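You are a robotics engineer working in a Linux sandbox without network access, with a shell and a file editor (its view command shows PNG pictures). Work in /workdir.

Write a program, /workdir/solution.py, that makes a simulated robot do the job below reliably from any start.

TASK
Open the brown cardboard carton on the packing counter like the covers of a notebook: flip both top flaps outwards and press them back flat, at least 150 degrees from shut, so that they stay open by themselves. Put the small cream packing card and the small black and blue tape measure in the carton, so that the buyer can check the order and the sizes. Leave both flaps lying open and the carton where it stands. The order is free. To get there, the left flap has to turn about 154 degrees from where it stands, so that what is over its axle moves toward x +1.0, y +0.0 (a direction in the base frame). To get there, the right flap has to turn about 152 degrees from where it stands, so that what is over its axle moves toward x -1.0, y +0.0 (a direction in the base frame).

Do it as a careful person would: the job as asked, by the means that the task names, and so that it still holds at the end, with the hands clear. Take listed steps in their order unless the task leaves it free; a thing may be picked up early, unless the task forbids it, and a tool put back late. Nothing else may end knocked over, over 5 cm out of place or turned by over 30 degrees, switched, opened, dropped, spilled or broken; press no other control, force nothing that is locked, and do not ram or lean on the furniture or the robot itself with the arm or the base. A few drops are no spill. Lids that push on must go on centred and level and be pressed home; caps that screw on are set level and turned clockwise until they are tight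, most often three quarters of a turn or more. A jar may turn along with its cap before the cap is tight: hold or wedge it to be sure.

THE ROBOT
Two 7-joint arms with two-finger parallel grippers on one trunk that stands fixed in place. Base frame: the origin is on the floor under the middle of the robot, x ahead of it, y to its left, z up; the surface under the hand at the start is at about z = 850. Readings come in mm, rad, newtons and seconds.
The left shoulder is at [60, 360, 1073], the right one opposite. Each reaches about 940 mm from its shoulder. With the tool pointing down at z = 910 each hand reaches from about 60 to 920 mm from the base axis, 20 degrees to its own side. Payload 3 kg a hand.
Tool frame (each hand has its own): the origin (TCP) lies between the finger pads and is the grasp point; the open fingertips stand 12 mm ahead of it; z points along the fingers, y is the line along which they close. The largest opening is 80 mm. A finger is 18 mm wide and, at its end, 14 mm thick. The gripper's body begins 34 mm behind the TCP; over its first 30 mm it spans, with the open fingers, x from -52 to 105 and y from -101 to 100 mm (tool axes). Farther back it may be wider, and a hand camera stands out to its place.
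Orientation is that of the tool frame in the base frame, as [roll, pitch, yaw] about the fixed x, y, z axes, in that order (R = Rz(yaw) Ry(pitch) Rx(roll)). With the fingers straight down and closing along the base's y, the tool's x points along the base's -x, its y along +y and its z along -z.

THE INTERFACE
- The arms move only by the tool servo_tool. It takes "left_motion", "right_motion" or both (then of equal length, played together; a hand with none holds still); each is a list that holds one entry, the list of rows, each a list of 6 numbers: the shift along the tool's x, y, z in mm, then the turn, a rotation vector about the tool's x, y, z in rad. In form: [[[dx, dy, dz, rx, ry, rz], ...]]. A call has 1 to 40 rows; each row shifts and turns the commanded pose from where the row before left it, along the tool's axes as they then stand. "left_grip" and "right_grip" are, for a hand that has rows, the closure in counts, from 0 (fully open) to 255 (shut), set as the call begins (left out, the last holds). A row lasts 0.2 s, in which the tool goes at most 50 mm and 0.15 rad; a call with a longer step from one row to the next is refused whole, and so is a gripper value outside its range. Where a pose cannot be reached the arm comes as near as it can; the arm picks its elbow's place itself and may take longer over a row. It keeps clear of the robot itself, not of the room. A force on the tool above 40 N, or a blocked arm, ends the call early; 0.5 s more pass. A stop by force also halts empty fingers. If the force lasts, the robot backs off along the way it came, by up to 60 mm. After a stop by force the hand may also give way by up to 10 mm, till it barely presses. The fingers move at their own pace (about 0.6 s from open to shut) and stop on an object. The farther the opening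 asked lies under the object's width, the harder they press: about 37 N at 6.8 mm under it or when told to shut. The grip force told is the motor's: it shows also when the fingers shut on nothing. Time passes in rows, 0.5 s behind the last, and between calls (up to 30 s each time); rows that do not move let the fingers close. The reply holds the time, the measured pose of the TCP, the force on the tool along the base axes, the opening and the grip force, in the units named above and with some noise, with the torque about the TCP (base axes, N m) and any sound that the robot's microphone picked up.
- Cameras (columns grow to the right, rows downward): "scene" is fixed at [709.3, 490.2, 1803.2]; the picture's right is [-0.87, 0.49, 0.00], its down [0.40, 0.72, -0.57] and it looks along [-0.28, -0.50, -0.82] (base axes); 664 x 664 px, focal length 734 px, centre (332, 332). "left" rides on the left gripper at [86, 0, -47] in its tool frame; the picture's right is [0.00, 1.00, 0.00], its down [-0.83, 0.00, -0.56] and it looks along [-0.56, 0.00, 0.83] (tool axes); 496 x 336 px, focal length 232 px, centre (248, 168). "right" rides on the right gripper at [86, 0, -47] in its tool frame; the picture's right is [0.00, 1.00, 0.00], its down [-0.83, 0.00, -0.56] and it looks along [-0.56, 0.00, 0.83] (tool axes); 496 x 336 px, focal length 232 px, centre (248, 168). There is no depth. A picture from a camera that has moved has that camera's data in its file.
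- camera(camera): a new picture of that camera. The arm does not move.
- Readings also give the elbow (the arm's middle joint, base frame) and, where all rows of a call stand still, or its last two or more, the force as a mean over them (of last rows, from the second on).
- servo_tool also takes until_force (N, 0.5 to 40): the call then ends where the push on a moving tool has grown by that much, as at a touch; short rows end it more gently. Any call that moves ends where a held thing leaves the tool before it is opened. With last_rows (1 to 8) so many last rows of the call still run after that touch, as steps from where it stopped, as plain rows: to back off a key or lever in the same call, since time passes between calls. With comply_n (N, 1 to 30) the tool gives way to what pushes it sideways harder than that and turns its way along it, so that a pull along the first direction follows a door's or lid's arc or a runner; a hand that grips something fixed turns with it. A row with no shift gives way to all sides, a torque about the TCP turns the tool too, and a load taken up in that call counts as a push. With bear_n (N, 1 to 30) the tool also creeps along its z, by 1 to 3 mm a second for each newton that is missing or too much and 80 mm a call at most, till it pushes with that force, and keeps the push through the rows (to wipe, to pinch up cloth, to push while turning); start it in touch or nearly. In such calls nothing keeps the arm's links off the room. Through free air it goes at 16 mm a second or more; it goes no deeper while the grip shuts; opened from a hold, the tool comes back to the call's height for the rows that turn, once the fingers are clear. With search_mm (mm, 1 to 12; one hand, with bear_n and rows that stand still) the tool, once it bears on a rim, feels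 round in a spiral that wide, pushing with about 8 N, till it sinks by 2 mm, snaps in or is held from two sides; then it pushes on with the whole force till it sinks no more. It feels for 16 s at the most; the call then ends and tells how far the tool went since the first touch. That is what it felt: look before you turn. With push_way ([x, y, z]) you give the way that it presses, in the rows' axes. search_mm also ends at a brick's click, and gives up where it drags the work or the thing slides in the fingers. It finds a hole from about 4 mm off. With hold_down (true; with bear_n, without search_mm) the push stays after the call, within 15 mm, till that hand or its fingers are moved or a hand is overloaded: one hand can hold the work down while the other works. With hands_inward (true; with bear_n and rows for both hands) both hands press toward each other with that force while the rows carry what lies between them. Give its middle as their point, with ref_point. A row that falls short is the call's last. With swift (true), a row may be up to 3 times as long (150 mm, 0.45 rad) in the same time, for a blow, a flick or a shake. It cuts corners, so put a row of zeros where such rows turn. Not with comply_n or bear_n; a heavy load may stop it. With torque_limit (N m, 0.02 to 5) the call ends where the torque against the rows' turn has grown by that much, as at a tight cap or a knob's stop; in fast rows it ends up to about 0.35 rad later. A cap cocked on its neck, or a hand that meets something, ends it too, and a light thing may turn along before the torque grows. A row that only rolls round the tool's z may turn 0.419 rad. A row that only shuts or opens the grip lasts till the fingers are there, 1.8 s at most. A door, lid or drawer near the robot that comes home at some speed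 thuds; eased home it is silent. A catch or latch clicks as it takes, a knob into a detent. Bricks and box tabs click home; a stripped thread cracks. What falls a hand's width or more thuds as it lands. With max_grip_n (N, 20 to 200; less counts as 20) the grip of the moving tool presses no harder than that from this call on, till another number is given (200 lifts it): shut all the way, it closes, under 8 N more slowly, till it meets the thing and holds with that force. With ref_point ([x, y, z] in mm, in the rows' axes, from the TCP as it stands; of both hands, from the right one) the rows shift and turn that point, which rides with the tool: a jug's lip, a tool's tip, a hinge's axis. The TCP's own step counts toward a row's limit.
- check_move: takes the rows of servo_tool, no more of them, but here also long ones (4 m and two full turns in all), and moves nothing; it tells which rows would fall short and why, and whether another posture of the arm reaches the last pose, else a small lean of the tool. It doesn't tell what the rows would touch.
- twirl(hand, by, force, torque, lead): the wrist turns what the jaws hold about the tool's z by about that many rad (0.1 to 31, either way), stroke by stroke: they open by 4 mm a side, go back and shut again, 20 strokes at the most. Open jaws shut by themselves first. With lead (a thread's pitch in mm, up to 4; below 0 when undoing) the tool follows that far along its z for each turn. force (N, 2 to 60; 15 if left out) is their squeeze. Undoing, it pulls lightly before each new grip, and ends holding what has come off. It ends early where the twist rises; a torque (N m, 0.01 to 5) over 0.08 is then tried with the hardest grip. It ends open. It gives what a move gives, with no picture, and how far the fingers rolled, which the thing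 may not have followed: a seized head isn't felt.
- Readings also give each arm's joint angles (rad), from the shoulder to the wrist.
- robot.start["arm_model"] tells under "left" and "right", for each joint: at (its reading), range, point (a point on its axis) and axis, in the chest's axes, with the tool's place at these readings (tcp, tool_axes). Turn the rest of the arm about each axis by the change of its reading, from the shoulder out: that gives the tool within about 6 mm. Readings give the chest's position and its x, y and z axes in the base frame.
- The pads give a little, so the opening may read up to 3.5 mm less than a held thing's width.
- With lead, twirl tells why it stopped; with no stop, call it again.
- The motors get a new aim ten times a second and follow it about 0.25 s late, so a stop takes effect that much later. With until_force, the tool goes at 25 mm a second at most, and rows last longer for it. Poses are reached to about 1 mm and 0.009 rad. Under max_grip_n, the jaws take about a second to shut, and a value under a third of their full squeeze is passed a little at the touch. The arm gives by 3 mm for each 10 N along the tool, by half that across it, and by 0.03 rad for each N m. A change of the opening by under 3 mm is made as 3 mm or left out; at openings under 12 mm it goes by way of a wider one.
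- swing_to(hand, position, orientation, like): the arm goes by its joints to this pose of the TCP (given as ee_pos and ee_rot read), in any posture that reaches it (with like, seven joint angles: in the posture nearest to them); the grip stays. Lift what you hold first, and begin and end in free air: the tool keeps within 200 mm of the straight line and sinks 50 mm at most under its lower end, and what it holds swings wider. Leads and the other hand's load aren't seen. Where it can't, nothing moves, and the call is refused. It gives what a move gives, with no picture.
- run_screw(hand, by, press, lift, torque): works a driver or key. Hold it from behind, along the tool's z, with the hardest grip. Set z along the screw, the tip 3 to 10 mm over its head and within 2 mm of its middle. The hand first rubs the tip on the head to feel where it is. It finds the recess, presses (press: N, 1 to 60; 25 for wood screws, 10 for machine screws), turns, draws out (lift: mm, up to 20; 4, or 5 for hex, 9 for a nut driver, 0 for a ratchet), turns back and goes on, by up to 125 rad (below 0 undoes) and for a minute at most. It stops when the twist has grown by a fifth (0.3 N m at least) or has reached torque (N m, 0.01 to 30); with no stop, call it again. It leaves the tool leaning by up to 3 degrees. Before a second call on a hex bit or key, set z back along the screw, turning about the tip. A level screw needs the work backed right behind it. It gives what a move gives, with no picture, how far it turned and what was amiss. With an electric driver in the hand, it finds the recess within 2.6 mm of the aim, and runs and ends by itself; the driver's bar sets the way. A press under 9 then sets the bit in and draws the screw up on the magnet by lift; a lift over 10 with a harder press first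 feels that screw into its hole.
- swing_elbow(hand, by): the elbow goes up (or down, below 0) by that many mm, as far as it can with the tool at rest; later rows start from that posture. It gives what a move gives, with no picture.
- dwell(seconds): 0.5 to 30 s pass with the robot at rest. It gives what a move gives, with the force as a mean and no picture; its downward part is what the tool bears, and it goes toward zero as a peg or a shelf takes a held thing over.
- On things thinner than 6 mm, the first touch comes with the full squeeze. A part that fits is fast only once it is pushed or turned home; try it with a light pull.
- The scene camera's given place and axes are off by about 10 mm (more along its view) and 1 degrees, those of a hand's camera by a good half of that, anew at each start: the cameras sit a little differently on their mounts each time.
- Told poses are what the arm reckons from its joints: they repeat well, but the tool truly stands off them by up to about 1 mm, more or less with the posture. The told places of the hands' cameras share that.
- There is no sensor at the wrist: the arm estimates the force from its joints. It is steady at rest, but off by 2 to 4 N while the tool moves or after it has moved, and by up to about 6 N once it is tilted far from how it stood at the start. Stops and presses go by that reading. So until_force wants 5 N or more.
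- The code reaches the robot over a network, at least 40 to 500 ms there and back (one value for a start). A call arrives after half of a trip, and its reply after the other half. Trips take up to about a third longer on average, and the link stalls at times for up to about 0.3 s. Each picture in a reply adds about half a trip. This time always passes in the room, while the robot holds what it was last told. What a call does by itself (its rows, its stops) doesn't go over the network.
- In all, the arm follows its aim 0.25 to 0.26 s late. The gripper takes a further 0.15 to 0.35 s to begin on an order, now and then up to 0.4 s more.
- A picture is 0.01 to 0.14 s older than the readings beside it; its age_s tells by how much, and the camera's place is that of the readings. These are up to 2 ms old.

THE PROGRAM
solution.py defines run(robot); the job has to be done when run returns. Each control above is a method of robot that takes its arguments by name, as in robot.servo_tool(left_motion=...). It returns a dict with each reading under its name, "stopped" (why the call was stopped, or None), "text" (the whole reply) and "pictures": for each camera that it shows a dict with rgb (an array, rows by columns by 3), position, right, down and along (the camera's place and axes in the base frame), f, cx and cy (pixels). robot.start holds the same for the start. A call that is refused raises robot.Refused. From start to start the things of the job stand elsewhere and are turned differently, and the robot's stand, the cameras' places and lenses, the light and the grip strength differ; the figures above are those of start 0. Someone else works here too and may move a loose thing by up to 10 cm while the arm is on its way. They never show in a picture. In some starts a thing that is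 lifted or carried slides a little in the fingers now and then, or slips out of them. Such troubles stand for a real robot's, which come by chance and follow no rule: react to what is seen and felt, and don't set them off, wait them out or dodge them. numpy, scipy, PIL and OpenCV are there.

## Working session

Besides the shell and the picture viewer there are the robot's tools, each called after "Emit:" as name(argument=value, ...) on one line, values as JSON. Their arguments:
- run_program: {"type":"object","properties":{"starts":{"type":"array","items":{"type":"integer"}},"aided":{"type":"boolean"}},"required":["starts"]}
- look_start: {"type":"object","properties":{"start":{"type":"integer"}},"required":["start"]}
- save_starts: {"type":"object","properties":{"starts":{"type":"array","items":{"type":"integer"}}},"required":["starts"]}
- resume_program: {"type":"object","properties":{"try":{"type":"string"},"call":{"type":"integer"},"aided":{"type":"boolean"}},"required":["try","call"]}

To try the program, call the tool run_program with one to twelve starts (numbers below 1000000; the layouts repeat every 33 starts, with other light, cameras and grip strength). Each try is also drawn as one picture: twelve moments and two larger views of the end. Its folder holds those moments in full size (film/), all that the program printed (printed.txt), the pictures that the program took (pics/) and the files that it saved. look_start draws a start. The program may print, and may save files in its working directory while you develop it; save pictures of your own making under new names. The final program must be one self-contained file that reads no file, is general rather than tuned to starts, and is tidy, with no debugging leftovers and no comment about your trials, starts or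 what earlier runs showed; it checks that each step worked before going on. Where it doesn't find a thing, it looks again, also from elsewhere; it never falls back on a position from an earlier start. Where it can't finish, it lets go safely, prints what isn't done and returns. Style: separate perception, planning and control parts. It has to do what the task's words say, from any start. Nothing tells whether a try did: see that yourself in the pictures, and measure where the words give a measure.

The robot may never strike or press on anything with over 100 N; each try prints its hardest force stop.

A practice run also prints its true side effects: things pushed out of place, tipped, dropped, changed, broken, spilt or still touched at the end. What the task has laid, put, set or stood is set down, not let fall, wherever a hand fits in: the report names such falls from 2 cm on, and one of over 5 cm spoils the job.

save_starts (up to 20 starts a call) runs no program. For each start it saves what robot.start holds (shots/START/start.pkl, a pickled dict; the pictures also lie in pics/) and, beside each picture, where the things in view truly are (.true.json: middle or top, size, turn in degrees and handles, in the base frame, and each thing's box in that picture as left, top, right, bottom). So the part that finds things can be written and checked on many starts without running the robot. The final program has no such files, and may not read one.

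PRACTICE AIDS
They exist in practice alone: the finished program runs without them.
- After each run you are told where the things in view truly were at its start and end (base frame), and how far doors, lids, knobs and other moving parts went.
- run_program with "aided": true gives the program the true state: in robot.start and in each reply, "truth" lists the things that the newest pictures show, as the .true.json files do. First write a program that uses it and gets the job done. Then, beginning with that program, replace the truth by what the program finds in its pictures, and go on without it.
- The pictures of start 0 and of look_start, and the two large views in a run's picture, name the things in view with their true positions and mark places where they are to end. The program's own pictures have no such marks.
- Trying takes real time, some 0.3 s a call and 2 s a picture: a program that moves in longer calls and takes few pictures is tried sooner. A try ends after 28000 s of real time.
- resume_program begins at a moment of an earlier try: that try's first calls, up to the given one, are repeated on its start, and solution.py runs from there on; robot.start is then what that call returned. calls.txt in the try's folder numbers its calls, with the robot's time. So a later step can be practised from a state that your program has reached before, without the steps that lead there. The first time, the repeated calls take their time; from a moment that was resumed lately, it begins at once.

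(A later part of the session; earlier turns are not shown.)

```bash
cd /workdir; cat dev/src/20_plan.py
```

```text
# ======================================================================================
# Planning
# ======================================================================================

WRIST_REACH = (200.0, 715.0)    # how near to its shoulder, and how far from it, an arm takes its wrist
WRIST_BEHIND, WRIST_ASIDE = 210.0, 88.0     # of the TCP and of the tool's axis
UPPER_ARM, FOREARM = 327.0, 393.0
FOREARM_KINK = deg(12)          # between the forearm's axis and the line from the elbow to the wrist
EASY_TWIST = deg(135)           # of the last joint, from the middle of its range; beyond it, the arm winds up to help
HOPELESS = 3000.0               # the price of a step for which there is no plan
HOOK_LEAN, FLAT_LEAN = deg(20), deg(45)     # of the fingers, as they hook a flap and as they press it flat
SWING_LEANS = deg([45, 34, 25])             # as they swing it; the lesser ones spare the arm's reach
BOTTLE_SHIFT = 44.0             # at the most, so that it still stands in its place
SLIDE = 35.0                    # how far the tape measure may slide down in the fingers, and still be held
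SLOT_GAP = 5.0                  # under it, where it is expected to touch down in an end of the carton
ON_THE_SHIRTS = 200.0           # the cost of putting it where it sticks out, and has to be taken up again
OVERHANG = 31.0                 # of the card, over the counter's edge
NEAR_EDGE = 55.0                # from that edge to the middle of a card that is still safe to turn
SCOOP_SKEWS = deg([30, 40, 43, 46, -30, -40, -43, -46])
SCOOP_REACH = 222.0             # the least for a wrist that is skewed to the right: the forearm nears the arm's foot
SCOOP_TILT = deg(35)
SCOOP_DEPTH, HELD_DEPTH = 12.0, 8.0     # of the TCP beyond the card's edge: aimed at, and once it is gripped
SCOOP_OFFSET = 26.0             # of the TCP from the card's middle, toward the wrist
STAND_PLACE, STAND_GAP = 155.0, 2.0     # of the card as it is let go: along the carton, and over its floor
STAND_TILT = deg(85)
WIPE_BEYOND = 8.0               # how far within a flap's hinge a card that lies on it is drawn


class Plan(NamedTuple):
    """Legs of poses for one hand. The first leg is the one pose where it waits, clear of everything."""
    hand: str
    legs: list
    opening: float
    cost: float
    room: float
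    goal: object = None

    @property
    def start(self):
        return self.legs[0][0]

    @property
    def path(self):
        return [pose for leg in self.legs for pose in leg]


def leaning(way, lean):
    """Tool axes with the camera toward `way` and the fingers pointing down and, by `lean`, that way too."""
    return frame(way * np.sin(lean) - UP * np.cos(lean), way)


def tool_pose(point, axes, tool_point):
    """The pose that puts this point of the tool at that point of the room."""
    return Pose(point - axes @ np.array(tool_point, float), axes)


def camera_pose(position, target, yaw):
    """The pose from which the hand's camera looks at a spot of the counter, the picture's top toward `yaw`."""
    position = np.array(position, float)
    along = unit(at_height(target, TOP) - position)
    return tool_pose(position, frame(along, np.cross(-heading(yaw), along)) @ CAMERA_AXES.T, CAMERA_PLACE)


def watch_poses(x, y):
    """Where the hands wait, out of each other's way, and see a carton that stands at x, y."""
    return {hand: camera_pose((min(x - 130, 480), y + side * 370, 1340), (x + 30, y + side * 60), deg(180 - side * 55))
            for hand, side in zip(HANDS, (1, -1))}


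def watch_pose_on(hand, carton, point):
    """The pose that turns a waiting hand's camera to a point over the carton."""
    eye = watch_poses(carton.x, carton.y)[hand].placed(CAMERA_PLACE)
    target = eye + (point - eye) * (eye[2] - TOP) / (eye[2] - point[2])
    return camera_pose(eye, target, deg(125 if hand == "left" else 235))


def first_poses():
    return {"left": camera_pose((400, 170, 1340), (600, 140), np.pi),
            "right": camera_pose((400, -360, 1330), (560, -290), np.pi)}


def survey_poses(x, y, number):
    """Pairs of poses that show the whole counter round a carton at x, y; each number gives other ones."""
    shift = number * np.array([-20.0, 45.0 * (-1) ** number, -10.0])
    table = (((530, 110, 120, 150, 155), (530, -430, 40, -370, 210)),
             ((540, 380, 120, 260, 205), (540, -150, 110, -170, 165)),
             ((380, 330, 60, 260, 175), (380, -170, 60, -120, 195)))
    return [{hand: camera_pose(np.array([place_x, y + place_y, 1325]) + shift, (x + aim_x, y + aim_y), deg(yaw))
             for hand, (place_x, place_y, aim_x, aim_y, yaw) in zip(HANDS, row)} for row in table] + [watch_poses(x, y)]


def spot_pose(spot, middle_y, number):
    """A pose for the hand on its side that shows a spot amid the picture; each number gives another one."""
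    place = np.array([np.clip(spot[0], 400, 520), spot[1], 1290]) + 80 * heading(number * deg(120))
    return {"left" if spot[1] > middle_y else "right": camera_pose(place, spot, np.pi)}


def hand_boxes(opening):
    """The hand as boxes in its tool frame, each as its low and its high corner: the body, and the fingers."""
    body = [((-20, -100, -70), (20, 100, -34)), ((-25, -101, -118), (25, 101, -70)), ((-32, -60, -118), (32, 60, -65)),
            ((-54, -17, -89), (-20, 17, -53)), ((20, -10, -90), (76, 10, -62)), ((76, -15, -85), (113, 15, -45)),
            ((-78, 12, -168), (-12, 78, -102)), ((-45, -45, -160), (45, 45, -100)), ((-55, -55, -310), (55, 55, -160))]
    finger = np.array([((-9, 0, -6), (9, 15, TIP)), ((-9, 3, -14), (9, 21, -6)), ((-11, 8, -34), (11, 26, -14))])
    finger = finger + [0, opening / 2, 0]
    return np.array(body, float), np.concatenate([finger, np.sort(finger * [1, -1, 1], axis=1)])


@cache
def hand_corners(opening):
    return np.array([list(itertools.product(*box.T)) for box in np.concatenate(hand_boxes(opening))])


def obstacles(scene, carton=True, tape=True, bottle=True):
    parts = [scene.clutter]
    if bottle and scene.bottle:
        parts.append(scene.bottle.points())
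    if carton:
        parts.append(scene.carton.points())
    if tape and scene.known("tape"):
        parts.append(scene.tape.hull())
    return np.concatenate(parts)


def clearance(scene, points, path, opening, load=None):
    """The least distance along a path, up to 40 mm, of the hand and its load from the points and the furniture."""
    body, fingers = hand_boxes(opening)
    boxes = np.concatenate([body, fingers] + ([[(load.min(0), load.max(0))]] if load is not None else []))
    corners = np.concatenate([list(itertools.product(*box.T)) for box in body])
    least = 40.0
    for pose in path[:1] + in_steps(path, 25.0, 0.2):
        local = pose.local(points)
        local = local[np.all((local > boxes[:, 0].min(0) - least) & (local < boxes[:, 1].max(0) + least), axis=1)]
        gaps = np.maximum(boxes[:, :1] - local, local - boxes[:, 1:])
        distances = np.linalg.norm(np.maximum(gaps, 0), axis=2) + np.minimum(gaps.max(2), 0)
        x, _, z = (pose.position + corners @ pose.axes.T).T
        counter = np.maximum(scene.edge - x, z - TOP)
        handles = np.maximum(scene.edge - HANDLE_DEPTH - x, z - HANDLE_TOP)
        least = min(distances.min(initial=least), counter.min(), handles.min(), scene.wall - x.max())
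        if least < 0:
            break
    return least


def arch(start, goal, least_height, long_way):
    """The way from one pose to another that crosses at this height at least, turning the short or the long way."""
    begin, end = (at_height(pose.position, max(pose.position[2], least_height)) for pose in (start, goal))
    twist = start.turn_to(goal)
    roll = -np.sign(twist[2]) * 2 * np.pi * long_way * UP
    return [Pose(begin + part * (end - begin), start.axes @ turn(part * twist) @ turn(part * roll))
            for part in np.linspace(0, 1, 5)] + [goal]


def routes(scene, start, goal, opening, load=None):
    """Ways to a pose that clear whatever lies between: for each way of turning, the roomiest and the lowest."""
    if start.distance(goal) < 40:
        yield [goal]
        return
    room = partial(clearance, scene, obstacles(scene), opening=opening, load=load)
    at_start, at_goal = (min(25.0, room([pose]) - 2) for pose in (start, goal))
    for long_way in (False, True):
        ways, merits = [], []
        for rise in (0, 40, 90, 150, 220, 300):
            route = arch(start, goal, min(start.position[2], goal.position[2]) + rise, long_way)
            up, across, down = (min(room(part), 25.0) for part in ([start, route[0]], route[:-1], route[-2:]))
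            if up >= min(at_start, 4) and across >= min(at_start, at_goal) and down >= at_goal:
                ways.append(route)
                merits.append(up + across - rise / 30)
                if across == 25:
                    break
        if ways:
            yield from (ways[index] for index in sorted({0, np.argmax(merits)}, reverse=True))


def aloft(pose, shoulder):
    """The pose raised above all things, and drawn in if it is far from the shoulder."""
    rise, outward = max(0, 1200 - pose.position[2]), at_height(pose.position - shoulder, 0)
    return pose.shifted(rise * UP - np.clip(np.linalg.norm(outward) - 450, 0, rise) * unit(outward))


def wrist_distance(pose, shoulder):
    x, y, z = pose.local(shoulder)
    return np.hypot(z + WRIST_BEHIND, np.hypot(x, y) - WRIST_ASIDE)


def twist_strain(pose, shoulder):
    """Grows with the last joint's twist, for an arm with its elbow up. The two arms are mirror images."""
    x, _, z = pose.axes.T
    forearm = hub = pose.position - WRIST_BEHIND * z - shoulder
    for _ in range(2):
        wrist = hub - WRIST_ASIDE * frame(z, forearm)[:, 0]
        span = np.linalg.norm(wrist)
        bend = np.arccos(min(1, (span ** 2 + FOREARM ** 2 - UPPER_ARM ** 2) / (2 * span * FOREARM))) + FOREARM_KINK
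        forearm = frame(wrist, -UP) @ [np.sin(bend), 0, np.cos(bend)]
    middle = frame(z, forearm) @ unit(np.array([-1, -np.sign(shoulder[1]), 0]))
    twist = np.arccos(np.clip(x @ middle, -1, 1))
    return twist + 12 * max(0, twist - EASY_TWIST)


def price(scene, plan):
    """A plan's own cost, raised for an arm near the end of its reach and for little room."""
    if plan.room <= 0:
        return np.inf
    reach = [wrist_distance(pose, scene.shoulders[plan.hand]) for pose in plan.path]
    beyond = max(WRIST_REACH[0] - min(reach), max(reach) - WRIST_REACH[1])
    strain = 1.5 * max(0, beyond + 40) + 20 * max(0, beyond)
    return plan.cost + strain + 3 * max(0, 20 - plan.room) + 30 * max(0, 6 - plan.room)


def best_price(scene, plans):
    return min([HOPELESS] + [price(scene, plan) for plan in plans])


def ranked(scene, plans, hands_at, failed):
    """The plans that leave room for the hand, the most promising first; one that has failed is less so."""
    def rank(plan):
        failures = sum(plan.hand == other.hand and plan.start.distance(other.start) < 12 for other in failed)
        return price(scene, plan) + 0.05 * hands_at[plan.hand].distance(plan.start) + 40 * failures

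    return sorted((plan for plan in plans if plan.room > 0), key=rank)


def bottle_goal(scene):
    """A place close by where the bottle is out of the flaps' way, or as nearly so as can be; None if it may stay."""
    bottle, points = scene.bottle, obstacles(scene, carton=False, bottle=False)

    def cost(place):
        gap = scene.carton.sweep_gap(place.middle) - BOTTLE_RADIUS
        room = np.linalg.norm((points - place.middle)[:, :2], axis=1).min(initial=scene.wall - place.x) - BOTTLE_RADIUS
        shift = np.linalg.norm(place.middle - bottle.middle)
        return shift + 3 * max(0, 10 - gap) + 6 * max(0, -gap) + 3 * max(0, 8 - room)

    if not bottle or scene.carton.sweep_gap(bottle.middle) > BOTTLE_RADIUS:
        return None
    return min((Bottle(*(bottle.middle + shift * heading(yaw))[:2])
                for shift in np.linspace(12, BOTTLE_SHIFT, 12) for yaw in deg(np.arange(0, 360, 10))), key=cost)


def bottle_hinders(scene):
    """Whether the bottle has yet to go to its goal, for a flap that is still to be opened."""
    if not scene.bottle_goal:
        return False
    across, _ = scene.carton.local(scene.bottle.middle)
    astray = np.linalg.norm(scene.bottle.middle - scene.bottle_goal.middle)
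    return astray > SAME_PLACE and scene.carton.angle(across) < FLAP_OPEN


def bottle_moves(scene):
    """Take the bottle by its cap from the front, lift it just clear of the counter, and stand it at its goal."""
    bottle, goal, points = scene.bottle, scene.bottle_goal, obstacles(scene, bottle=False)
    for hand, swing, lean in itertools.product(HANDS, deg([0, 25, -25]), deg([60, 45, 75])):
        way = heading(yaw_between(AHEAD, bottle.middle - scene.shoulders[hand]) + swing)
        grasp = Pose(bottle.middle, leaning(way, lean))
        down, back = grasp.shifted(goal.middle - bottle.middle), -70 * grasp.axes[:, 2]
        over = [grasp.shifted(7 * UP), down.shifted(7 * UP)]
        legs = [[grasp.shifted(back)], [grasp], over, [down], [down.shifted(back)]]
        room = clearance(scene, points, [pose for leg in legs for pose in leg], WIDE)
        yield Plan(hand, legs, WIDE, 40 * abs(swing) + 40 * abs(lean - deg(55)), room, goal)


def flap_legs(carton, side, offset, swing_lean):
    """Wait above a flap's free edge, dip beside it, hook under it, swing it over, press it flat, and leave.

    The poses are those of the shut fingertips' leading edge, out from the hinge and up. Once the flap
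    is hooked, that edge keeps to the flap's own circle till the flap is steep enough to slide on it.
    """
    way, angle = side * carton.across, max(carton.angle(side), deg(1))

    def pose(out, up, lean):
        point = carton.point(side * HALF_WIDTH, offset, HINGE + up) + out * way
        return tool_pose(point, leaning(way, lean), (FINGER_HALF_WIDTH, 0, TIP))

    def polar(radius, bearing):
        return np.array([-radius * np.cos(bearing), radius * np.sin(bearing)])

    if angle < deg(30):
        out, underside = polar(FLAP_WIDTH, angle) - [0, BOARD / 2]
        heel = 2 * FINGER_HALF_WIDTH * np.sin(HOOK_LEAN)
        beside_flap = carton.angle(-side) < deg(30)
        up = max(underside - 8, BOARD / 2 + heel) if beside_flap else SHIRTS - HINGE + heel
        dip, hook = (out - 9, up), (out + (underside - up) * np.tan(HOOK_LEAN) + 3, up)
    else:
        dip, hook = polar(FLAP_WIDTH + 8, angle - deg(20)), polar(80, angle - deg(20))
    radius, first = np.hypot(*hook), np.arctan2(hook[1], -hook[0])
    turned = np.array([part for part in (3, 6, 10, 15, 20, 26, *range(35, 170, 12)) if first + deg(part) < deg(153)])
    radii = radius - np.maximum(np.interp(turned, (0, 10, 25, 45, 90), (0, 0.5, 4, 12, radius - 80)), 0)
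    leans = np.minimum(np.interp(turned, (0, 30), (HOOK_LEAN, FLAT_LEAN)),
                       np.interp(turned, (70, 110), (swing_lean, FLAT_LEAN)))
    swing = [pose(*polar(r, first + deg(part)), lean) for r, part, lean in zip(radii, turned, leans)]
< truncated lines 289-317 >
...rter, width, height, cost), half, lean in itertools.product(grips, (0, 1), deg([0, 12, 20, -20, 35, 50])):
        axes = leaning(heading(tape.yaw + quarter * np.pi / 2 + half * np.pi), lean)
        grasp, opening = Pose(at_height(tape.middle, tape.level + height), axes), min(WIDE, width + 22)
        legs = [[grasp.shifted(-75 * axes[:, 2])], [grasp]]
        room = clearance(scene, points, [legs[0][0], grasp], opening)
        for hand in HANDS:
            twist = twist_strain(grasp, scene.shoulders[hand])
            yield Plan(hand, legs, opening, cost + 60 * abs(lean) + 15 * twist + crowding[hand], room)


def end_costs(scene):
    """The ends of the open carton that the tape measure may take, and what each adds to the card's cost."""
    if min(scene.carton.angle(-1), scene.carton.angle(1)) < FLAP_OPEN:
        return {}
    if scene.packed("card"):
        return dict.fromkeys(scene.free_ends("card"), 0.0)
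    places = list(card_places(scene, "right", scooped_card(SCOOP_SKEWS[1]), 1))
    return {end: best_price(scene, (plan for plan in places if end * scene.carton.local(plan.goal.middle)[1] < 0))
            - best_price(scene, places) for end in (-1, 1)}


def tape_on_shirts(scene, side, end, quarter):
    carton, tape = scene.carton, scene.tape
    depth = (TAPE_THICKNESS if tape.upright else TAPE_HEIGHT, TAPE_LENGTH)[quarter % 2]
    x, y, _ = carton.point(side * 56, end * (SHIRTS_HALF_LENGTH - 18 - depth / 2), 0)
    return replace(tape, x=x, y=y, yaw=carton.yaw + quarter * np.pi / 2, level=SHIRTS)


def corner_costs(scene):
    """The open corners of the carton, and what the tape measure adds to the other steps' cost if it rests there."""
    carton, costs = scene.carton, {}
    for side, end in itertools.product((-1, 1), (-1, 1)):
        if carton.angle(side) > deg(120):
            after = replace(scene, tape=tape_on_shirts(scene, side, end, 1), unseen=set())
            on_card = scene.packed("card") and scene.card.gaps(after.tape.hull()).min() < 10
            flap = best_price(after, flap_plans(after, -side)) if carton.angle(-side) < FLAP_OPEN else 0
            costs[side, end] = ON_THE_SHIRTS + 200 * on_card + flap
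    return costs


def tape_slots(scene, pick, ends):
    """Stand the tape measure on the carton's floor, between the shirts and an end wall.

    The fingers fit in there only if they hold it by its ends. It passes the rim at a distance, and the shirts too.
    """
    carton, tape, grasp = scene.carton, scene.tape, pick.legs[1][0]
    if not tape.upright or pick.opening < WIDE:
        return
    points = np.concatenate([obstacles(scene, tape=False), carton.shirts()])
    for (end, extra), half in itertools.product(ends.items(), (0, 1)):
        x, y, _ = carton.point(0, end * END_PLACE, 0)
        goal = replace(tape, x=x, y=y, yaw=carton.yaw + half * np.pi, level=FLOOR)
        down, inward = grasp.carried(tape, goal).shifted(SLOT_GAP * UP), -end * carton.along
        above, rim, shirts = (down.shifted((z - FLOOR - SLOT_GAP) * UP + shift * inward)
                              for z, shift in ((RIM + SLIDE + 20, 5), (RIM - 3, 5), (SHIRTS - 3, 0)))
        legs = [[above], [rim, shirts, down.shifted(SLIDE * UP)], [down], [above]]
        cost = extra + 0.1 * grasp.distance(down) + 15 * twist_strain(down, scene.shoulders[pick.hand])
        yield Plan(pick.hand, legs, WIDE, cost, clearance(scene, points, [above, down], WIDE), goal)


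def tape_rests(scene, pick, corners):
    """Put the tape measure on the shirts, in a corner of the carton."""
    points, grasp = obstacles(scene, tape=False), pick.legs[1][0]
    for ((side, end), extra), quarter in itertools.product(corners.items(), range(4)):
        goal = tape_on_shirts(scene, side, end, quarter)
        down = grasp.carried(scene.tape, goal)
        near = down.shifted(SLIDE * UP)
        legs = [[near.shifted(35 * UP)], [near], [down], [down.shifted(-70 * down.axes[:, 2])]]
        cost = extra + 0.2 * grasp.distance(down) + 15 * twist_strain(down, scene.shoulders[pick.hand])
        room = clearance(scene, points, [legs[0][0], down], pick.opening)
        yield Plan(pick.hand, legs, pick.opening, cost, room, goal)


def tape_picks(scene, to_stow=False):
    """The grasps, each dearer by what it then costs its hand to put the tape measure in, or to stow it in an end."""
    ends, corners = end_costs(scene), {} if to_stow else corner_costs(scene)
    for grasp in tape_grasps(scene):
        if price(scene, grasp) < HOPELESS:
            extra = best_price(scene, tape_slots(scene, grasp, ends))
            if extra > ON_THE_SHIRTS:
                extra = min(extra, best_price(scene, tape_rests(scene, grasp, corners)))
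            if extra < HOPELESS:
                yield grasp._replace(cost=grasp.cost + extra)


def flaps_before_tape(scene, sides):
    """Which of these flaps to open before the tape measure is taken, and in what order.

    An open flap may cover it on the counter; in the carton it may be in the way of opening the other.
    """
    def total(order):
        state, cost = scene, 0.0
        for side in order:
            cost += best_price(state, flap_plans(state, side))
            state = replace(state, carton=state.carton.with_angle(side, FLAP_FLAT))
            gap = np.linalg.norm((patch(state.carton.flap(side)) - scene.tape.middle)[:, :2], axis=1).min()
            cost += max(0, 180 - gap)
        return cost + best_price(state, tape_picks(state))

    orders = [order for count in range(len(sides) // 2, 3) for order in itertools.permutations(sides, count)]
    return min(orders, key=total)


def card_track(scene, goal):
    """The places through which to slide the card to its goal, and the room that it has on that way."""
    card, points = scene.card, np.concatenate([obstacles(scene), scene.marks])
    points = points[(points[:, 2] < TOP + 40) & (card.gaps(points) > 4) & (card.gaps(points) < 400)]

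    def room(track):
        return min(replace(b, x=x, y=y).gaps(points).min(initial=30.0) for a, b in zip([card] + track, track)
                   for x, y in np.linspace((a.x, a.y), (b.x, b.y), 12)[1:])

    halfway = (card.x + goal.x) / 2
    tracks = [[goal], [replace(goal, x=card.x), goal], [replace(goal, x=halfway, y=card.y), goal]]
    return max(((track, room(track)) for track in tracks), key=lambda way: min(way[1], 12))


def card_strokes(scene, goal):
    """Press on the card with both fingertips of the hand on that side, and draw it toward its goal.

    It goes over the edge only if it lies square, under fingers that are wide apart on its far part.
    The other holds are for getting it out of a tight place.
    """
    card, points, hand = scene.card, obstacles(scene), "left" if goal.y > 0 else "right"
    goal = replace(goal, yaw=card.yaw + np.clip(goal.yaw - card.yaw, -deg(45), deg(45)))
    near_edge = replace(goal, x=max(goal.x, scene.edge + NEAR_EDGE))
    kinds = [(WIDE, goal if abs(card.yaw) < deg(12) else near_edge, [(24, 0, 0, 0), (10, 0, 0, 28)])]
    if np.linalg.norm(card.middle - near_edge.middle) > 30 and card.x > scene.edge + NEAR_EDGE - 10:
        kinds.append((26.0, near_edge, [(0, aside, twist, 140 + 30 * abs(twist))
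                                        for aside in (0, 30, -30) for twist in deg(np.arange(-135, 136, 45))]))
    for opening, end, holds in kinds:
        track, _ = card_track(scene, end)
        for (back, aside, twist, cost), lean in itertools.product(holds, deg([30, 15, 0, -15])):
            spot = card.middle + back * heading(card.yaw) + aside * heading(card.yaw + np.pi / 2) + 4 * UP
            lowest = (-np.sign(lean) * FINGER_HALF_WIDTH, 0, TIP)
            touch = tool_pose(spot, leaning(-heading(card.yaw + twist), lean), lowest)
            slide = [touch.carried(card, place) for place in track]
            legs = [[touch.shifted(100 * UP)], [touch], slide, [slide[-1].shifted(100 * UP)]]
            room = clearance(scene, points, [legs[0][0], touch] + slide, opening)
            yield Plan(hand, legs, opening, cost + 60 * abs(lean - deg(30)), room, end)


def card_grip(yaw, tilt, skew, facing):
    """Tool axes for a card that slopes down by `tilt` toward `yaw`.

    Within its plane, the fingers point `skew` to the left of that; the camera is on their left (`facing` 1) or right.
    """
    level = frame(heading(yaw + skew), heading(yaw + skew + facing * np.pi / 2))
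    return turn(tilt * heading(yaw + np.pi / 2)) @ level


def card_scoops(scene, card, hands=HANDS):
    """Bring the lower finger under the card's overhang, lift it a little, and (once gripped) take it over the counter.

    The hand comes from the side, as there is no room for it between the counter and the shoulder.
    """
    points, inward, along = obstacles(scene), heading(card.yaw), heading(card.yaw + np.pi / 2)
    slope = turn(SCOOP_TILT * along) @ inward
    for skew, (rise, far) in itertools.product(SCOOP_SKEWS, ((90, 100), (150, 70))):
        aside = -np.sign(skew) * along
        rim = card.middle - CARD_WIDTH / 2 * inward + SCOOP_OFFSET * aside
        touch = Pose(rim + WIDE / 2 * np.cross(slope, along) + SCOOP_DEPTH * slope,
                     card_grip(card.yaw, SCOOP_TILT, skew, np.sign(skew)))
        under, back = touch.shifted(-7 * UP), 15 * aside - 34 * inward
        legs = [[under.shifted(back + 70 * UP + 15 * aside)], [under.shifted(back), under], [touch.shifted(14 * UP)],
                [touch.shifted(z * UP + x * inward) for z, x in ((30, 6), (rise - 20, 30), (rise, far))]]
        held = legs[2] + legs[3] + [legs[3][-1].shifted(100 * UP)]
        room = min(clearance(scene, points, legs[0] + legs[1] + legs[2], WIDE),
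                   clearance(scene, points, held, SHUT, scooped_card(skew)))
        for hand in hands:
            shoulder = scene.shoulders[hand]
            cramp = max(0, SCOOP_REACH - min(wrist_distance(pose, shoulder) for pose in legs[1] + legs[2]))
            cost = 300 * (card.y * shoulder[1] < 0) + (skew < 0) * (20 + 20 * cramp) + 0.3 * rise
            yield Plan(hand, legs, WIDE, cost, room, (card, skew))


def slide_cost(scene, goal):
    """The cost of little room on the way to a goal: for the card, and for the hand in its first and last stroke."""
    _, room = card_track(scene, goal)
    if room < -15 or not any(stroke.room > 0 for stroke in card_strokes(scene, goal)):
        return HOPELESS
    nearly_there = replace(scene, card=replace(goal, x=scene.edge + NEAR_EDGE))
    last_stroke = min(best_price(nearly_there, card_strokes(nearly_there, goal)), HOPELESS / 4)
    return 3 * max(0, 15 - room) + 30 * max(0, 3 - room) + last_stroke


def card_stations(scene):
    """Places along the counter's edge to which the card can be slid, and from which it can be scooped up."""
    for shift in np.arange(-216, 217, 18):
        goal = Card(scene.edge + CARD_WIDTH / 2 - OVERHANG, scene.card.y + shift, 0.0, TOP)
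        already_there = shift == 0 and scene.card.x < scene.edge + CARD_WIDTH / 2
        cost = -60 if already_there else 0.2 * abs(shift) + slide_cost(scene, goal)
        for plan in card_scoops(scene, goal) if cost < HOPELESS else ():
            yield plan._replace(cost=plan.cost + cost)


def scooped_card(skew):
    """Where the card's corners are in the tool frame, once it is scooped up."""
    middle = (CARD_WIDTH / 2 - HELD_DEPTH) * AHEAD + np.sign(skew) * SCOOP_OFFSET * LEFT
    return rectangle(middle, CARD_WIDTH / 2 * AHEAD, CARD_LENGTH / 2 * LEFT) @ card_grip(0.0, 0.0, skew, np.sign(skew))


def card_shows(scene, hand, skew):
    """Hold the card over the carton, its face toward the other hand's camera."""
    spot = scene.carton.point(-30, 0, 1060)
    for shift, swing in itertools.product((0, 50), deg([0, 20, -20])):
        position = spot - shift * unit(at_height(spot - scene.shoulders[hand], 0))
        yaw = yaw_between(AHEAD, position - scene.shoulders[hand]) + np.sign(skew) * swing
        pose = Pose(position, card_grip(yaw, SCOOP_TILT, skew, np.sign(skew)))
        room = clearance(scene, obstacles(scene), [pose], SHUT, scooped_card(skew))
        yield Plan(hand, [[pose]], SHUT, 0.2 * shift + 40 * abs(swing), room)


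def card_places(scene, hand, held, facing):
    """Stand the held card on the carton's floor, between the shirts and an end wall, and leave it leaning on that wall.

    On the soft shirts, an edge of it would dig in or spring away.
    """
    carton = scene.carton
    points = np.concatenate([obstacles(scene), carton.shirts()])
    for end, inward, across in itertools.product(scene.free_ends("tape"), (True, False), (0, -30, 30)):
        yaw = carton.yaw + end * (-1 if inward else 1) * np.pi / 2
        spot = carton.point(across, end * STAND_PLACE, 0)
        for skew in deg(np.arange(-60, 61, 4)):
            axes = card_grip(yaw, STAND_TILT, skew, facing)
            corners = held @ axes.T
            middle = corners.mean(0)
            height = middle[2] - corners[:, 2].min()
            place = spot - (middle @ carton.across) * carton.across
            down = Pose(at_height(place, FLOOR + STAND_GAP - corners[:, 2].min()), axes)
            if down.position[2] < SHIRTS or height > CARD_LENGTH / 2 + 4:
                continue
            legs = [[down.shifted(110 * UP)], [down], [down.shifted(100 * UP)]]
            room = clearance(scene, points, [legs[0][0], down], SHUT)
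            cost = 2 * height + 15 * max(0, height - 49) + 60 * (not inward) + 0.3 * abs(across)
            cost += 20 * twist_strain(down, scene.shoulders[hand])
            yield Plan(hand, legs, AJAR, cost, room, Card(*spot[:2], carton.yaw + np.pi / 2, FLOOR))


def card_wipes(scene):
    """Press on the outermost part of a card that lies on a flap, and draw it over the hinge onto the shirts."""
    carton, card = scene.carton, scene.card
    side, face = np.sign(carton.local(card.middle)[0]), patch(card.hull(), 2.0)
    outs = side * carton.local(face)[:, 0] - HALF_WIDTH
    spot, inward = face[outs > outs.max() - 14].mean(0), -side * carton.across
    hinge = spot + max(0, side * carton.local(spot)[0] - HALF_WIDTH) * inward
    shift = (outs.max() + WIPE_BEYOND) * inward
    goal = replace(card, x=card.x + shift[0], y=card.y + shift[1])
    spots = (carton.draped(spot) + 4 * UP, at_height(hinge, HINGE + 5), at_height(spot + shift, HINGE + 2))
    points = obstacles(scene, carton=False)
    for way, lean in itertools.product((inward, -inward), deg([15, 30, 45])):
        track = [tool_pose(point, leaning(way, lean), (-FINGER_HALF_WIDTH, 0, TIP)) for point in spots]
        legs = [[track[0].shifted(100 * UP)], track[:1], track[1:], [track[-1].shifted(100 * UP)]]
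        room = clearance(scene, points, [legs[0][0]] + track, SHUT)
        cost = 60 * abs(lean - deg(15 if way is inward else 35))
        for hand in HANDS:
            yield Plan(hand, legs, SHUT, cost + 30 * twist_strain(track[0], scene.shoulders[hand]), room, goal)
```

```bash
cd /workdir; cat dev/src/00_head.py
```

```text
"""Open the carton and put the tape measure and the packing card in it.

A flap is hooked with the shut fingers and swung over; if the water bottle stands in its way, that
is first stood a little aside. The tape measure and the card are stood in the two free ends of the
carton, between the shirts and the wall. If an open flap would cover the tape measure, it waits on
the shirts till that flap is open. The card is slid part way over the counter's edge and taken by
its faces. After each step the hands stand back and look, and what they see decides the next step.

Units are mm, rad and N, in the robot's base frame unless said otherwise.
"""
import copy
import itertools
from collections import Counter
from contextlib import contextmanager, suppress
from dataclasses import dataclass, replace
from functools import cache, partial
from typing import NamedTuple

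import cv2
import numpy as np
from scipy import ndimage
from scipy.optimize import least_squares
from scipy.spatial import cKDTree
from scipy.spatial.transform import Rotation

deg = np.radians
AHEAD, LEFT, UP = np.eye(3)
CIRCLE = np.array([(np.cos(angle), np.sin(angle), 0.0) for angle in np.arange(16) * np.pi / 8])
HANDS = ("left", "right")
OTHER = {"left": "right", "right": "left"}
SAME_PLACE = 9.0                            # how far apart two sightings of a thing that has not moved may be

# The counter and the things of the job.
TOP = 850.0
HANDLE_DEPTH, HANDLE_TOP = 40.0, TOP - 48   # the cupboard handles below the counter's edge
HALF_WIDTH, HALF_LENGTH = 118.5, 185.0      # the carton, across and along its hinges
FLOOR, SHIRTS, RIM, HINGE = TOP + 3, TOP + 79, TOP + 89, TOP + 91
SHIRTS_HALF_WIDTH, SHIRTS_HALF_LENGTH = 108.0, 138.0
END_PLACE = 163.0                           # along the carton: amid the free end between the shirts and the wall
FLAP_WIDTH, FLAP_HALF_LENGTH, BOARD = 114.0, 183.0, 3.0
FLAP_FLAT = deg(166)                        # where a flap is left
FLAP_OPEN = deg(157)                        # the 150 degrees asked for, and a margin for measuring
CARD_LENGTH, CARD_WIDTH = 127.0, 76.0
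TAPE_LENGTH, TAPE_THICKNESS, TAPE_HEIGHT = 72.0, 32.0, 67.0
BOTTLE_RADIUS, BOTTLE_SHOULDER = 32.0, TOP + 155
CAP_RADIUS, CAP_FOOT, CAP_TOP = 16.0, TOP + 197, TOP + 216

# The hand, in its tool frame.
SHUT, AJAR, WIDE = 0.0, 13.0, 80.0
TIP, FINGER_HALF_WIDTH = 12.0, 9.0
CAMERA_PLACE = np.array([86.0, 0.0, -47.0])
CAMERA_PITCH = deg(34.3)
CAMERA_AXES = np.array([[0.0, -np.cos(CAMERA_PITCH), -np.sin(CAMERA_PITCH)],
                        [1.0, 0.0, 0.0],
                        [0.0, -np.sin(CAMERA_PITCH), np.cos(CAMERA_PITCH)]])
PADS = (np.array([9.0, 0.0, -2.6]) - CAMERA_PLACE) @ CAMERA_AXES    # their middle as the camera sees it, in its axes


class Setback(Exception):
    """A step did not work out; the job takes stock and goes on from what it then sees."""


class Lost(Setback):
    """The fingers hold nothing."""


# ======================================================================================
# Geometry
# ======================================================================================

def unit(vector):
    return vector / np.linalg.norm(vector, axis=-1, keepdims=True)


def heading(yaw):
    return np.array([np.cos(yaw), np.sin(yaw), 0.0])


def folded(yaw):
    """The same line's direction, within a quarter turn of 0."""
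    return (yaw + np.pi / 2) % np.pi - np.pi / 2


def yaw_between(a, b):
    """The turn about the upright from one direction to another, seen from above."""
    return np.arctan2(np.cross(a, b)[2], a[:2] @ b[:2])


def turn(rotation_vector):
    return Rotation.from_rotvec(rotation_vector).as_matrix()


def frame(z, x):
    """The axes whose z is given and whose x is as near to the given one as it can be."""
    z = unit(z)
    x = unit(x - z * (x @ z))
    return np.column_stack([x, np.cross(z, x), z])


def at_height(point, z):
    return np.array([point[0], point[1], z])


def rectangle(middle, half_a, half_b):
    return np.array([middle + i * half_a + j * half_b for i, j in ((-1, -1), (1, -1), (1, 1), (-1, 1))])


def patch(corners, pitch=10.0):
    """A grid of points on a parallelogram."""
    side_a, side_b = corners[1] - corners[0], corners[3] - corners[0]
    a, b = (np.linspace(0, 1, int(np.linalg.norm(side) / pitch) + 2) for side in (side_a, side_b))
    return (corners[0] + a[:, None, None] * side_a + b[None, :, None] * side_b).reshape(-1, 3)


class Pose(NamedTuple):
    position: np.ndarray
    axes: np.ndarray

    def shifted(self, shift):
        return Pose(self.position + shift, self.axes)

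    def carried(self, thing, goal):
        """This pose, moved along with a thing that goes to its goal."""
        rotation = turn((goal.yaw - thing.yaw) * UP)
        return Pose(goal.middle + rotation @ (self.position - thing.middle), rotation @ self.axes)

    def local(self, points):
        return (points - self.position) @ self.axes

    def placed(self, points):
        return self.position + points @ self.axes.T

    def turn_to(self, other):
        """The rotation vector, in this pose's axes, that leads to the other's axes."""
        return Rotation.from_matrix(self.axes.T @ other.axes).as_rotvec()

    def distance(self, other):
        """A measure in mm of both shift and turn."""
        return np.linalg.norm(other.position - self.position) + 100 * np.linalg.norm(self.turn_to(other))


def in_steps(path, step, angle):
    """The poses that divide a path into steps no longer than these, without its first."""
    poses = []
    for a, b in zip(path, path[1:]):
        shift, twist = b.position - a.position, a.turn_to(b)
        count = int(max(np.linalg.norm(shift) / step, np.linalg.norm(twist) / angle)) + 1
        poses += [Pose(a.position + shift * part, a.axes @ turn(twist * part))
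                  for part in np.arange(1, count + 1) / count]
    return poses


@dataclass(frozen=True)
class Carton:
    """Flap `side` (+1 or -1) has its hinge at side * HALF_WIDTH along `across`."""
    x: float
    y: float
    yaw: float
    plus_angle: float
    minus_angle: float

    @property
    def middle(self):
        return self.point(0, 0, TOP)

    @property
    def across(self):
        return heading(self.yaw)

    @property
    def along(self):
        return heading(self.yaw + np.pi / 2)

    def point(self, across, along, z):
        return np.array([self.x, self.y, z]) + across * self.across + along * self.along

    def local(self, points):
        """Coordinates across and along, from the middle."""
        return (points - self.middle) @ np.column_stack([self.across, self.along])

    def angle(self, side):
        return self.plus_angle if side > 0 else self.minus_angle

    def with_angle(self, side, angle):
        return replace(self, **{"plus_angle" if side > 0 else "minus_angle": angle})

    def flap(self, side):
        half = FLAP_WIDTH / 2 * (UP * np.sin(self.angle(side)) - side * self.across * np.cos(self.angle(side)))
        return rectangle(self.point(side * HALF_WIDTH, 0, HINGE) + half, half, FLAP_HALF_LENGTH * self.along)

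    def bears(self, thing):
        """Whether a thing's middle is over the inside of the carton, or of an open flap."""
        across, along = self.local(thing.middle)
        width = HALF_WIDTH + FLAP_WIDTH * max(0, -np.cos(self.angle(across)))
        return abs(across) < width and abs(along) < HALF_LENGTH and self.angle(across) > deg(60)

    def holds(self, thing):
        """Whether a thing lies within the walls, with no part of it on a flap."""
        return self.bears(thing) and np.abs(self.local(thing.hull())[:, 0]).max() < HALF_WIDTH + 2

    def sweep_gap(self, point):
        """How far a point is, seen from above, from the carton with its flaps open; below 0 within them."""
        beyond = np.abs(self.local(point)) - [HALF_WIDTH - FLAP_WIDTH * np.cos(FLAP_FLAT), FLAP_HALF_LENGTH]
        return np.linalg.norm(np.maximum(beyond, 0)) + min(beyond.max(), 0)

    def draped(self, points):
        """The points, let down on the shirts or on an open flap."""
        across = self.local(points)[..., :1]
        out, slope = np.abs(across) - HALF_WIDTH, -np.tan(np.where(across > 0, self.plus_angle, self.minus_angle))
        z = np.interp(out, (-5, 0), (SHIRTS, HINGE + BOARD / 2)) + np.maximum(out, 0) * np.clip(slope, 0, 1)
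        return np.concatenate([points[..., :2], z], axis=-1)

    def shirts(self):
        """Points on top of the shirts, short of their rounded ends."""
        halves = SHIRTS_HALF_WIDTH * self.across, (SHIRTS_HALF_LENGTH - 20) * self.along
        return patch(rectangle(self.point(0, 0, SHIRTS), *halves), 20.0)

    def outline(self, z):
        return rectangle(self.point(0, 0, z), HALF_WIDTH * self.across, HALF_LENGTH * self.along)

    def hulls(self):
        return [np.concatenate([self.outline(TOP), self.outline(HINGE)]), self.flap(1), self.flap(-1)]

    def may_hide(self, point, eye):
        """False if both lie beyond the same end or side of the carton."""
        extent, both = self.local(np.concatenate(self.hulls())), self.local(np.array([point, eye]))
        return not np.any((both > extent.max(0)).all(0) | (both < extent.min(0)).all(0))

    def points(self):
        foot, rim = self.outline(TOP), self.outline(RIM)
        faces = [np.array([foot[i - 1], foot[i], rim[i], rim[i - 1]]) for i in range(4)]
        faces += [self.flap(side) + BOARD / 2 * UP for side in (-1, 1)]
        return np.concatenate([patch(face, 12.0) for face in faces])


@dataclass(frozen=True)
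class Card:
    """It lies flat at height `level`, or stands on the carton's FLOOR; `yaw` is the direction of its short sides."""
    x: float
    y: float
    yaw: float
    level: float

    @property
    def middle(self):
        return np.array([self.x, self.y, self.level + 0.5])

    def hull(self, margin=0.0):
        return rectangle(self.middle, (CARD_WIDTH / 2 - margin) * heading(self.yaw),
                         (CARD_LENGTH / 2 - margin) * heading(self.yaw + np.pi / 2))

    def gaps(self, points):
        """How far the points are from the card's outline, seen from above; below 0 within it."""
        local = (points - self.middle) @ np.column_stack([heading(self.yaw), heading(self.yaw + np.pi / 2)])
        return np.max(np.abs(local) - np.array([CARD_WIDTH, CARD_LENGTH]) / 2, axis=1)


@dataclass(frozen=True)
class Tape:
    """The D-shaped case stands on its flat base or lies on a side; `yaw` is the direction of its length."""
    x: float
    y: float
    yaw: float
    level: float
    upright: bool

    @property
    def middle(self):
        return np.array([self.x, self.y, self.level + (TAPE_HEIGHT if self.upright else TAPE_THICKNESS) / 2])

    def hull(self):
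        case = np.concatenate([CIRCLE[:9], [(-1, -1, 0), (1, -1, 0)]]) * [TAPE_LENGTH / 2 - 1, TAPE_HEIGHT / 2, 0]
        boss = 24 * CIRCLE[::2] + 2.5 * UP
        half = np.concatenate([case, boss]) + (TAPE_THICKNESS / 2 - 1) * UP
        sideways = heading(self.yaw + np.pi / 2)
        axes = np.array([heading(self.yaw), *((UP, sideways) if self.upright else (sideways, UP))])
        return self.middle + np.concatenate([half, half * [1, 1, -1]]) @ axes


@dataclass(frozen=True)
class Bottle:
    """The water bottle, which may stand in the way of a flap. It is seen and held by its cap."""
    x: float
    y: float

    @property
    def middle(self):
        return np.array([self.x, self.y, (CAP_FOOT + CAP_TOP) / 2])

    def rings(self, heights):
        radii = np.interp(heights, (BOTTLE_SHOULDER, CAP_FOOT), (BOTTLE_RADIUS, CAP_RADIUS))
        return np.concatenate([at_height(self.middle, z) + radius * CIRCLE for z, radius in zip(heights, radii)])

    def hull(self):
        return self.rings((CAP_FOOT, CAP_TOP))

    def points(self):
        return self.rings(np.linspace(TOP, CAP_TOP, 12))


@dataclass
class Scene:
    """What is known of the room."""
    edge: float
    wall: float
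    carton: Carton
    shoulders: dict
    unseen: set                     # the things whose place is None or a guess, till they are seen again
    clutter: np.ndarray = None      # points in the other things that stand on the counter
    marks: np.ndarray = None        # points where the counter is not bare
    card: Card = None
    tape: Tape = None
    bottle: Bottle = None
    bottle_goal: Bottle = None      # where it has to go, if it stands in the way

    def known(self, name):
        return None if name in self.unseen else getattr(self, name)

    def guess(self, name, thing):
        setattr(self, name, thing)
        self.unseen.add(name)

    def stowed(self, name):
        """Whether a thing has been seen standing in an end of the carton, where it stays."""
        return getattr(self.known(name), "level", None) == FLOOR

    def free_ends(self, name):
        """The ends of the carton that this thing leaves free."""
        taken = np.sign(self.carton.local(self.known(name).middle)[1]) if self.stowed(name) else 0
        return [end for end in (-1, 1) if end != taken]

    def packed(self, name):
        return name not in self.unseen and self.carton.holds(getattr(self, name))
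```

```bash
cd /workdir; sed -n 286,326p dev/src/20_plan.py; grep -l "slipped" runs/0[4-8]*/printed.txt | while read f; do d=$(dirname $f); echo "$d $(grep -c slipped $f)"; done
```

```text
    leans = np.minimum(np.interp(turned, (0, 30), (HOOK_LEAN, FLAT_LEAN)),
                       np.interp(turned, (70, 110), (swing_lean, FLAT_LEAN)))
    swing = [pose(*polar(r, first + deg(part)), lean) for r, part, lean in zip(radii, turned, leans)]
    wait = pose(dip[0], dip[1] + 125, swing_lean - deg(15))
    down, flat = pose(*dip, HOOK_LEAN), pose(75, 29, FLAT_LEAN)
    return [[wait], [down.shifted(35 * UP)], [down], [pose(*hook, HOOK_LEAN)], swing, [flat], [flat.shifted(90 * UP)]]


def flap_plans(scene, side):
    points = obstacles(scene, carton=False)
    for offset, lean in itertools.product((0, -35, 35, -70, 70, -105, 105, -135, 135), SWING_LEANS):
        legs = flap_legs(scene.carton, side, offset, lean)
        room = clearance(scene, points, [pose for leg in legs for pose in leg], SHUT)
        for hand in HANDS:
            cost = 0.3 * abs(offset) + max(0, abs(offset) - 105) + 130 * (FLAT_LEAN - lean)
            yield Plan(hand, legs, SHUT, cost + 30 * twist_strain(legs[0][0], scene.shoulders[hand]), room)


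def tape_grasps(scene):
    """Wait above the tape measure, and come down with the fingers on both sides of it, or at both of its ends.

    A hand that reaches under the waiting one has little room to rise.
    """
    tape, points = scene.tape, obstacles(scene, tape=False)
    crowding = {OTHER[hand]: max(0, 150 - np.linalg.norm((waiting.position - tape.middle)[:2])) / 2
                for hand, waiting in watch_poses(scene.carton.x, scene.carton.y).items()}
    if tape.upright:
        grips = [(0, TAPE_THICKNESS, height, 2 * (height - 46)) for height in (46, 52, 58, 63)]
        grips += [(1, TAPE_LENGTH, height, 4 * (height - 42)) for height in (42, 46, 50)]
    else:
        grips = [(0, TAPE_HEIGHT, 17, 0), (1, TAPE_LENGTH, 17, 40)]
    for (quarter, width, height, cost), half, lean in itertools.product(grips, (0, 1), deg([0, 12, 20, -20, 35, 50])):
        axes = leaning(heading(tape.yaw + quarter * np.pi / 2 + half * np.pi), lean)
        grasp, opening = Pose(at_height(tape.middle, tape.level + height), axes), min(WIDE, width + 22)
        legs = [[grasp.shifted(-75 * axes[:, 2])], [grasp]]
        room = clearance(scene, points, [legs[0][0], grasp], opening)
        for hand in HANDS:
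            twist = twist_strain(grasp, scene.shoulders[hand])
            yield Plan(hand, legs, opening, cost + 60 * abs(lean) + 15 * twist + crowding[hand], room)


runs/042_start24 1
runs/043_start12 1
runs/047_start10 1
runs/049_start12 1
runs/049_start17 1
runs/049_start31 1
runs/055_start125 1
runs/059_start204 1
runs/063_start212 2
runs/067_start230 1
runs/067_start233 1
runs/068_start234 1
runs/068_start242 1
runs/068_start244 3
runs/070_start251 1
runs/075_start270 2
runs/075_start273 1
runs/076_start312 1
runs/077_start271 1
runs/078_start294 2
runs/082_start323 1
runs/082_start329 3
```

Emit:
look_start(start=330)

```text
time: 0.0
left_ee_pos: [423.6, 321.2, 1263.7]
left_ee_rot: [-3.141, 0.0, -3.142]
left_ft_force: [0.0, 0.0, 0.0]
left_moment: [0.0, 0.0, 0.0]
left_gripper_width: 79.9
left_grasp_force: 0.1
left_joint angles: [-0.003, -0.585, 0.077, 2.138, 0.042, 1.587, 0.061]
left_elbow: [-46.0, 352.9, 1382.1]
right_ee_pos: [479.7, -75.7, 1247.8]
right_ee_rot: [3.142, 0.0, 3.142]
right_ft_force: [0.0, 0.0, 0.0]
right_moment: [0.0, 0.0, 0.0]
right_gripper_width: 79.9
right_grasp_force: 0.1
right_joint angles: [0.489, -0.164, 0.096, 1.801, 0.016, 1.504, 0.583]
right_elbow: [81.9, -339.0, 1397.9]
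chest position: [0.1, -0.0, 1072.9]
chest axes: [[1.0, 0.0, 0.0], [0.0, 1.0, 0.0], [0.0, 0.0, 1.0]]
pictures: runs/083_start330/pics/000_scene.png, runs/083_start330/pics/000_right.png, runs/083_start330/pics/000_left.png
```

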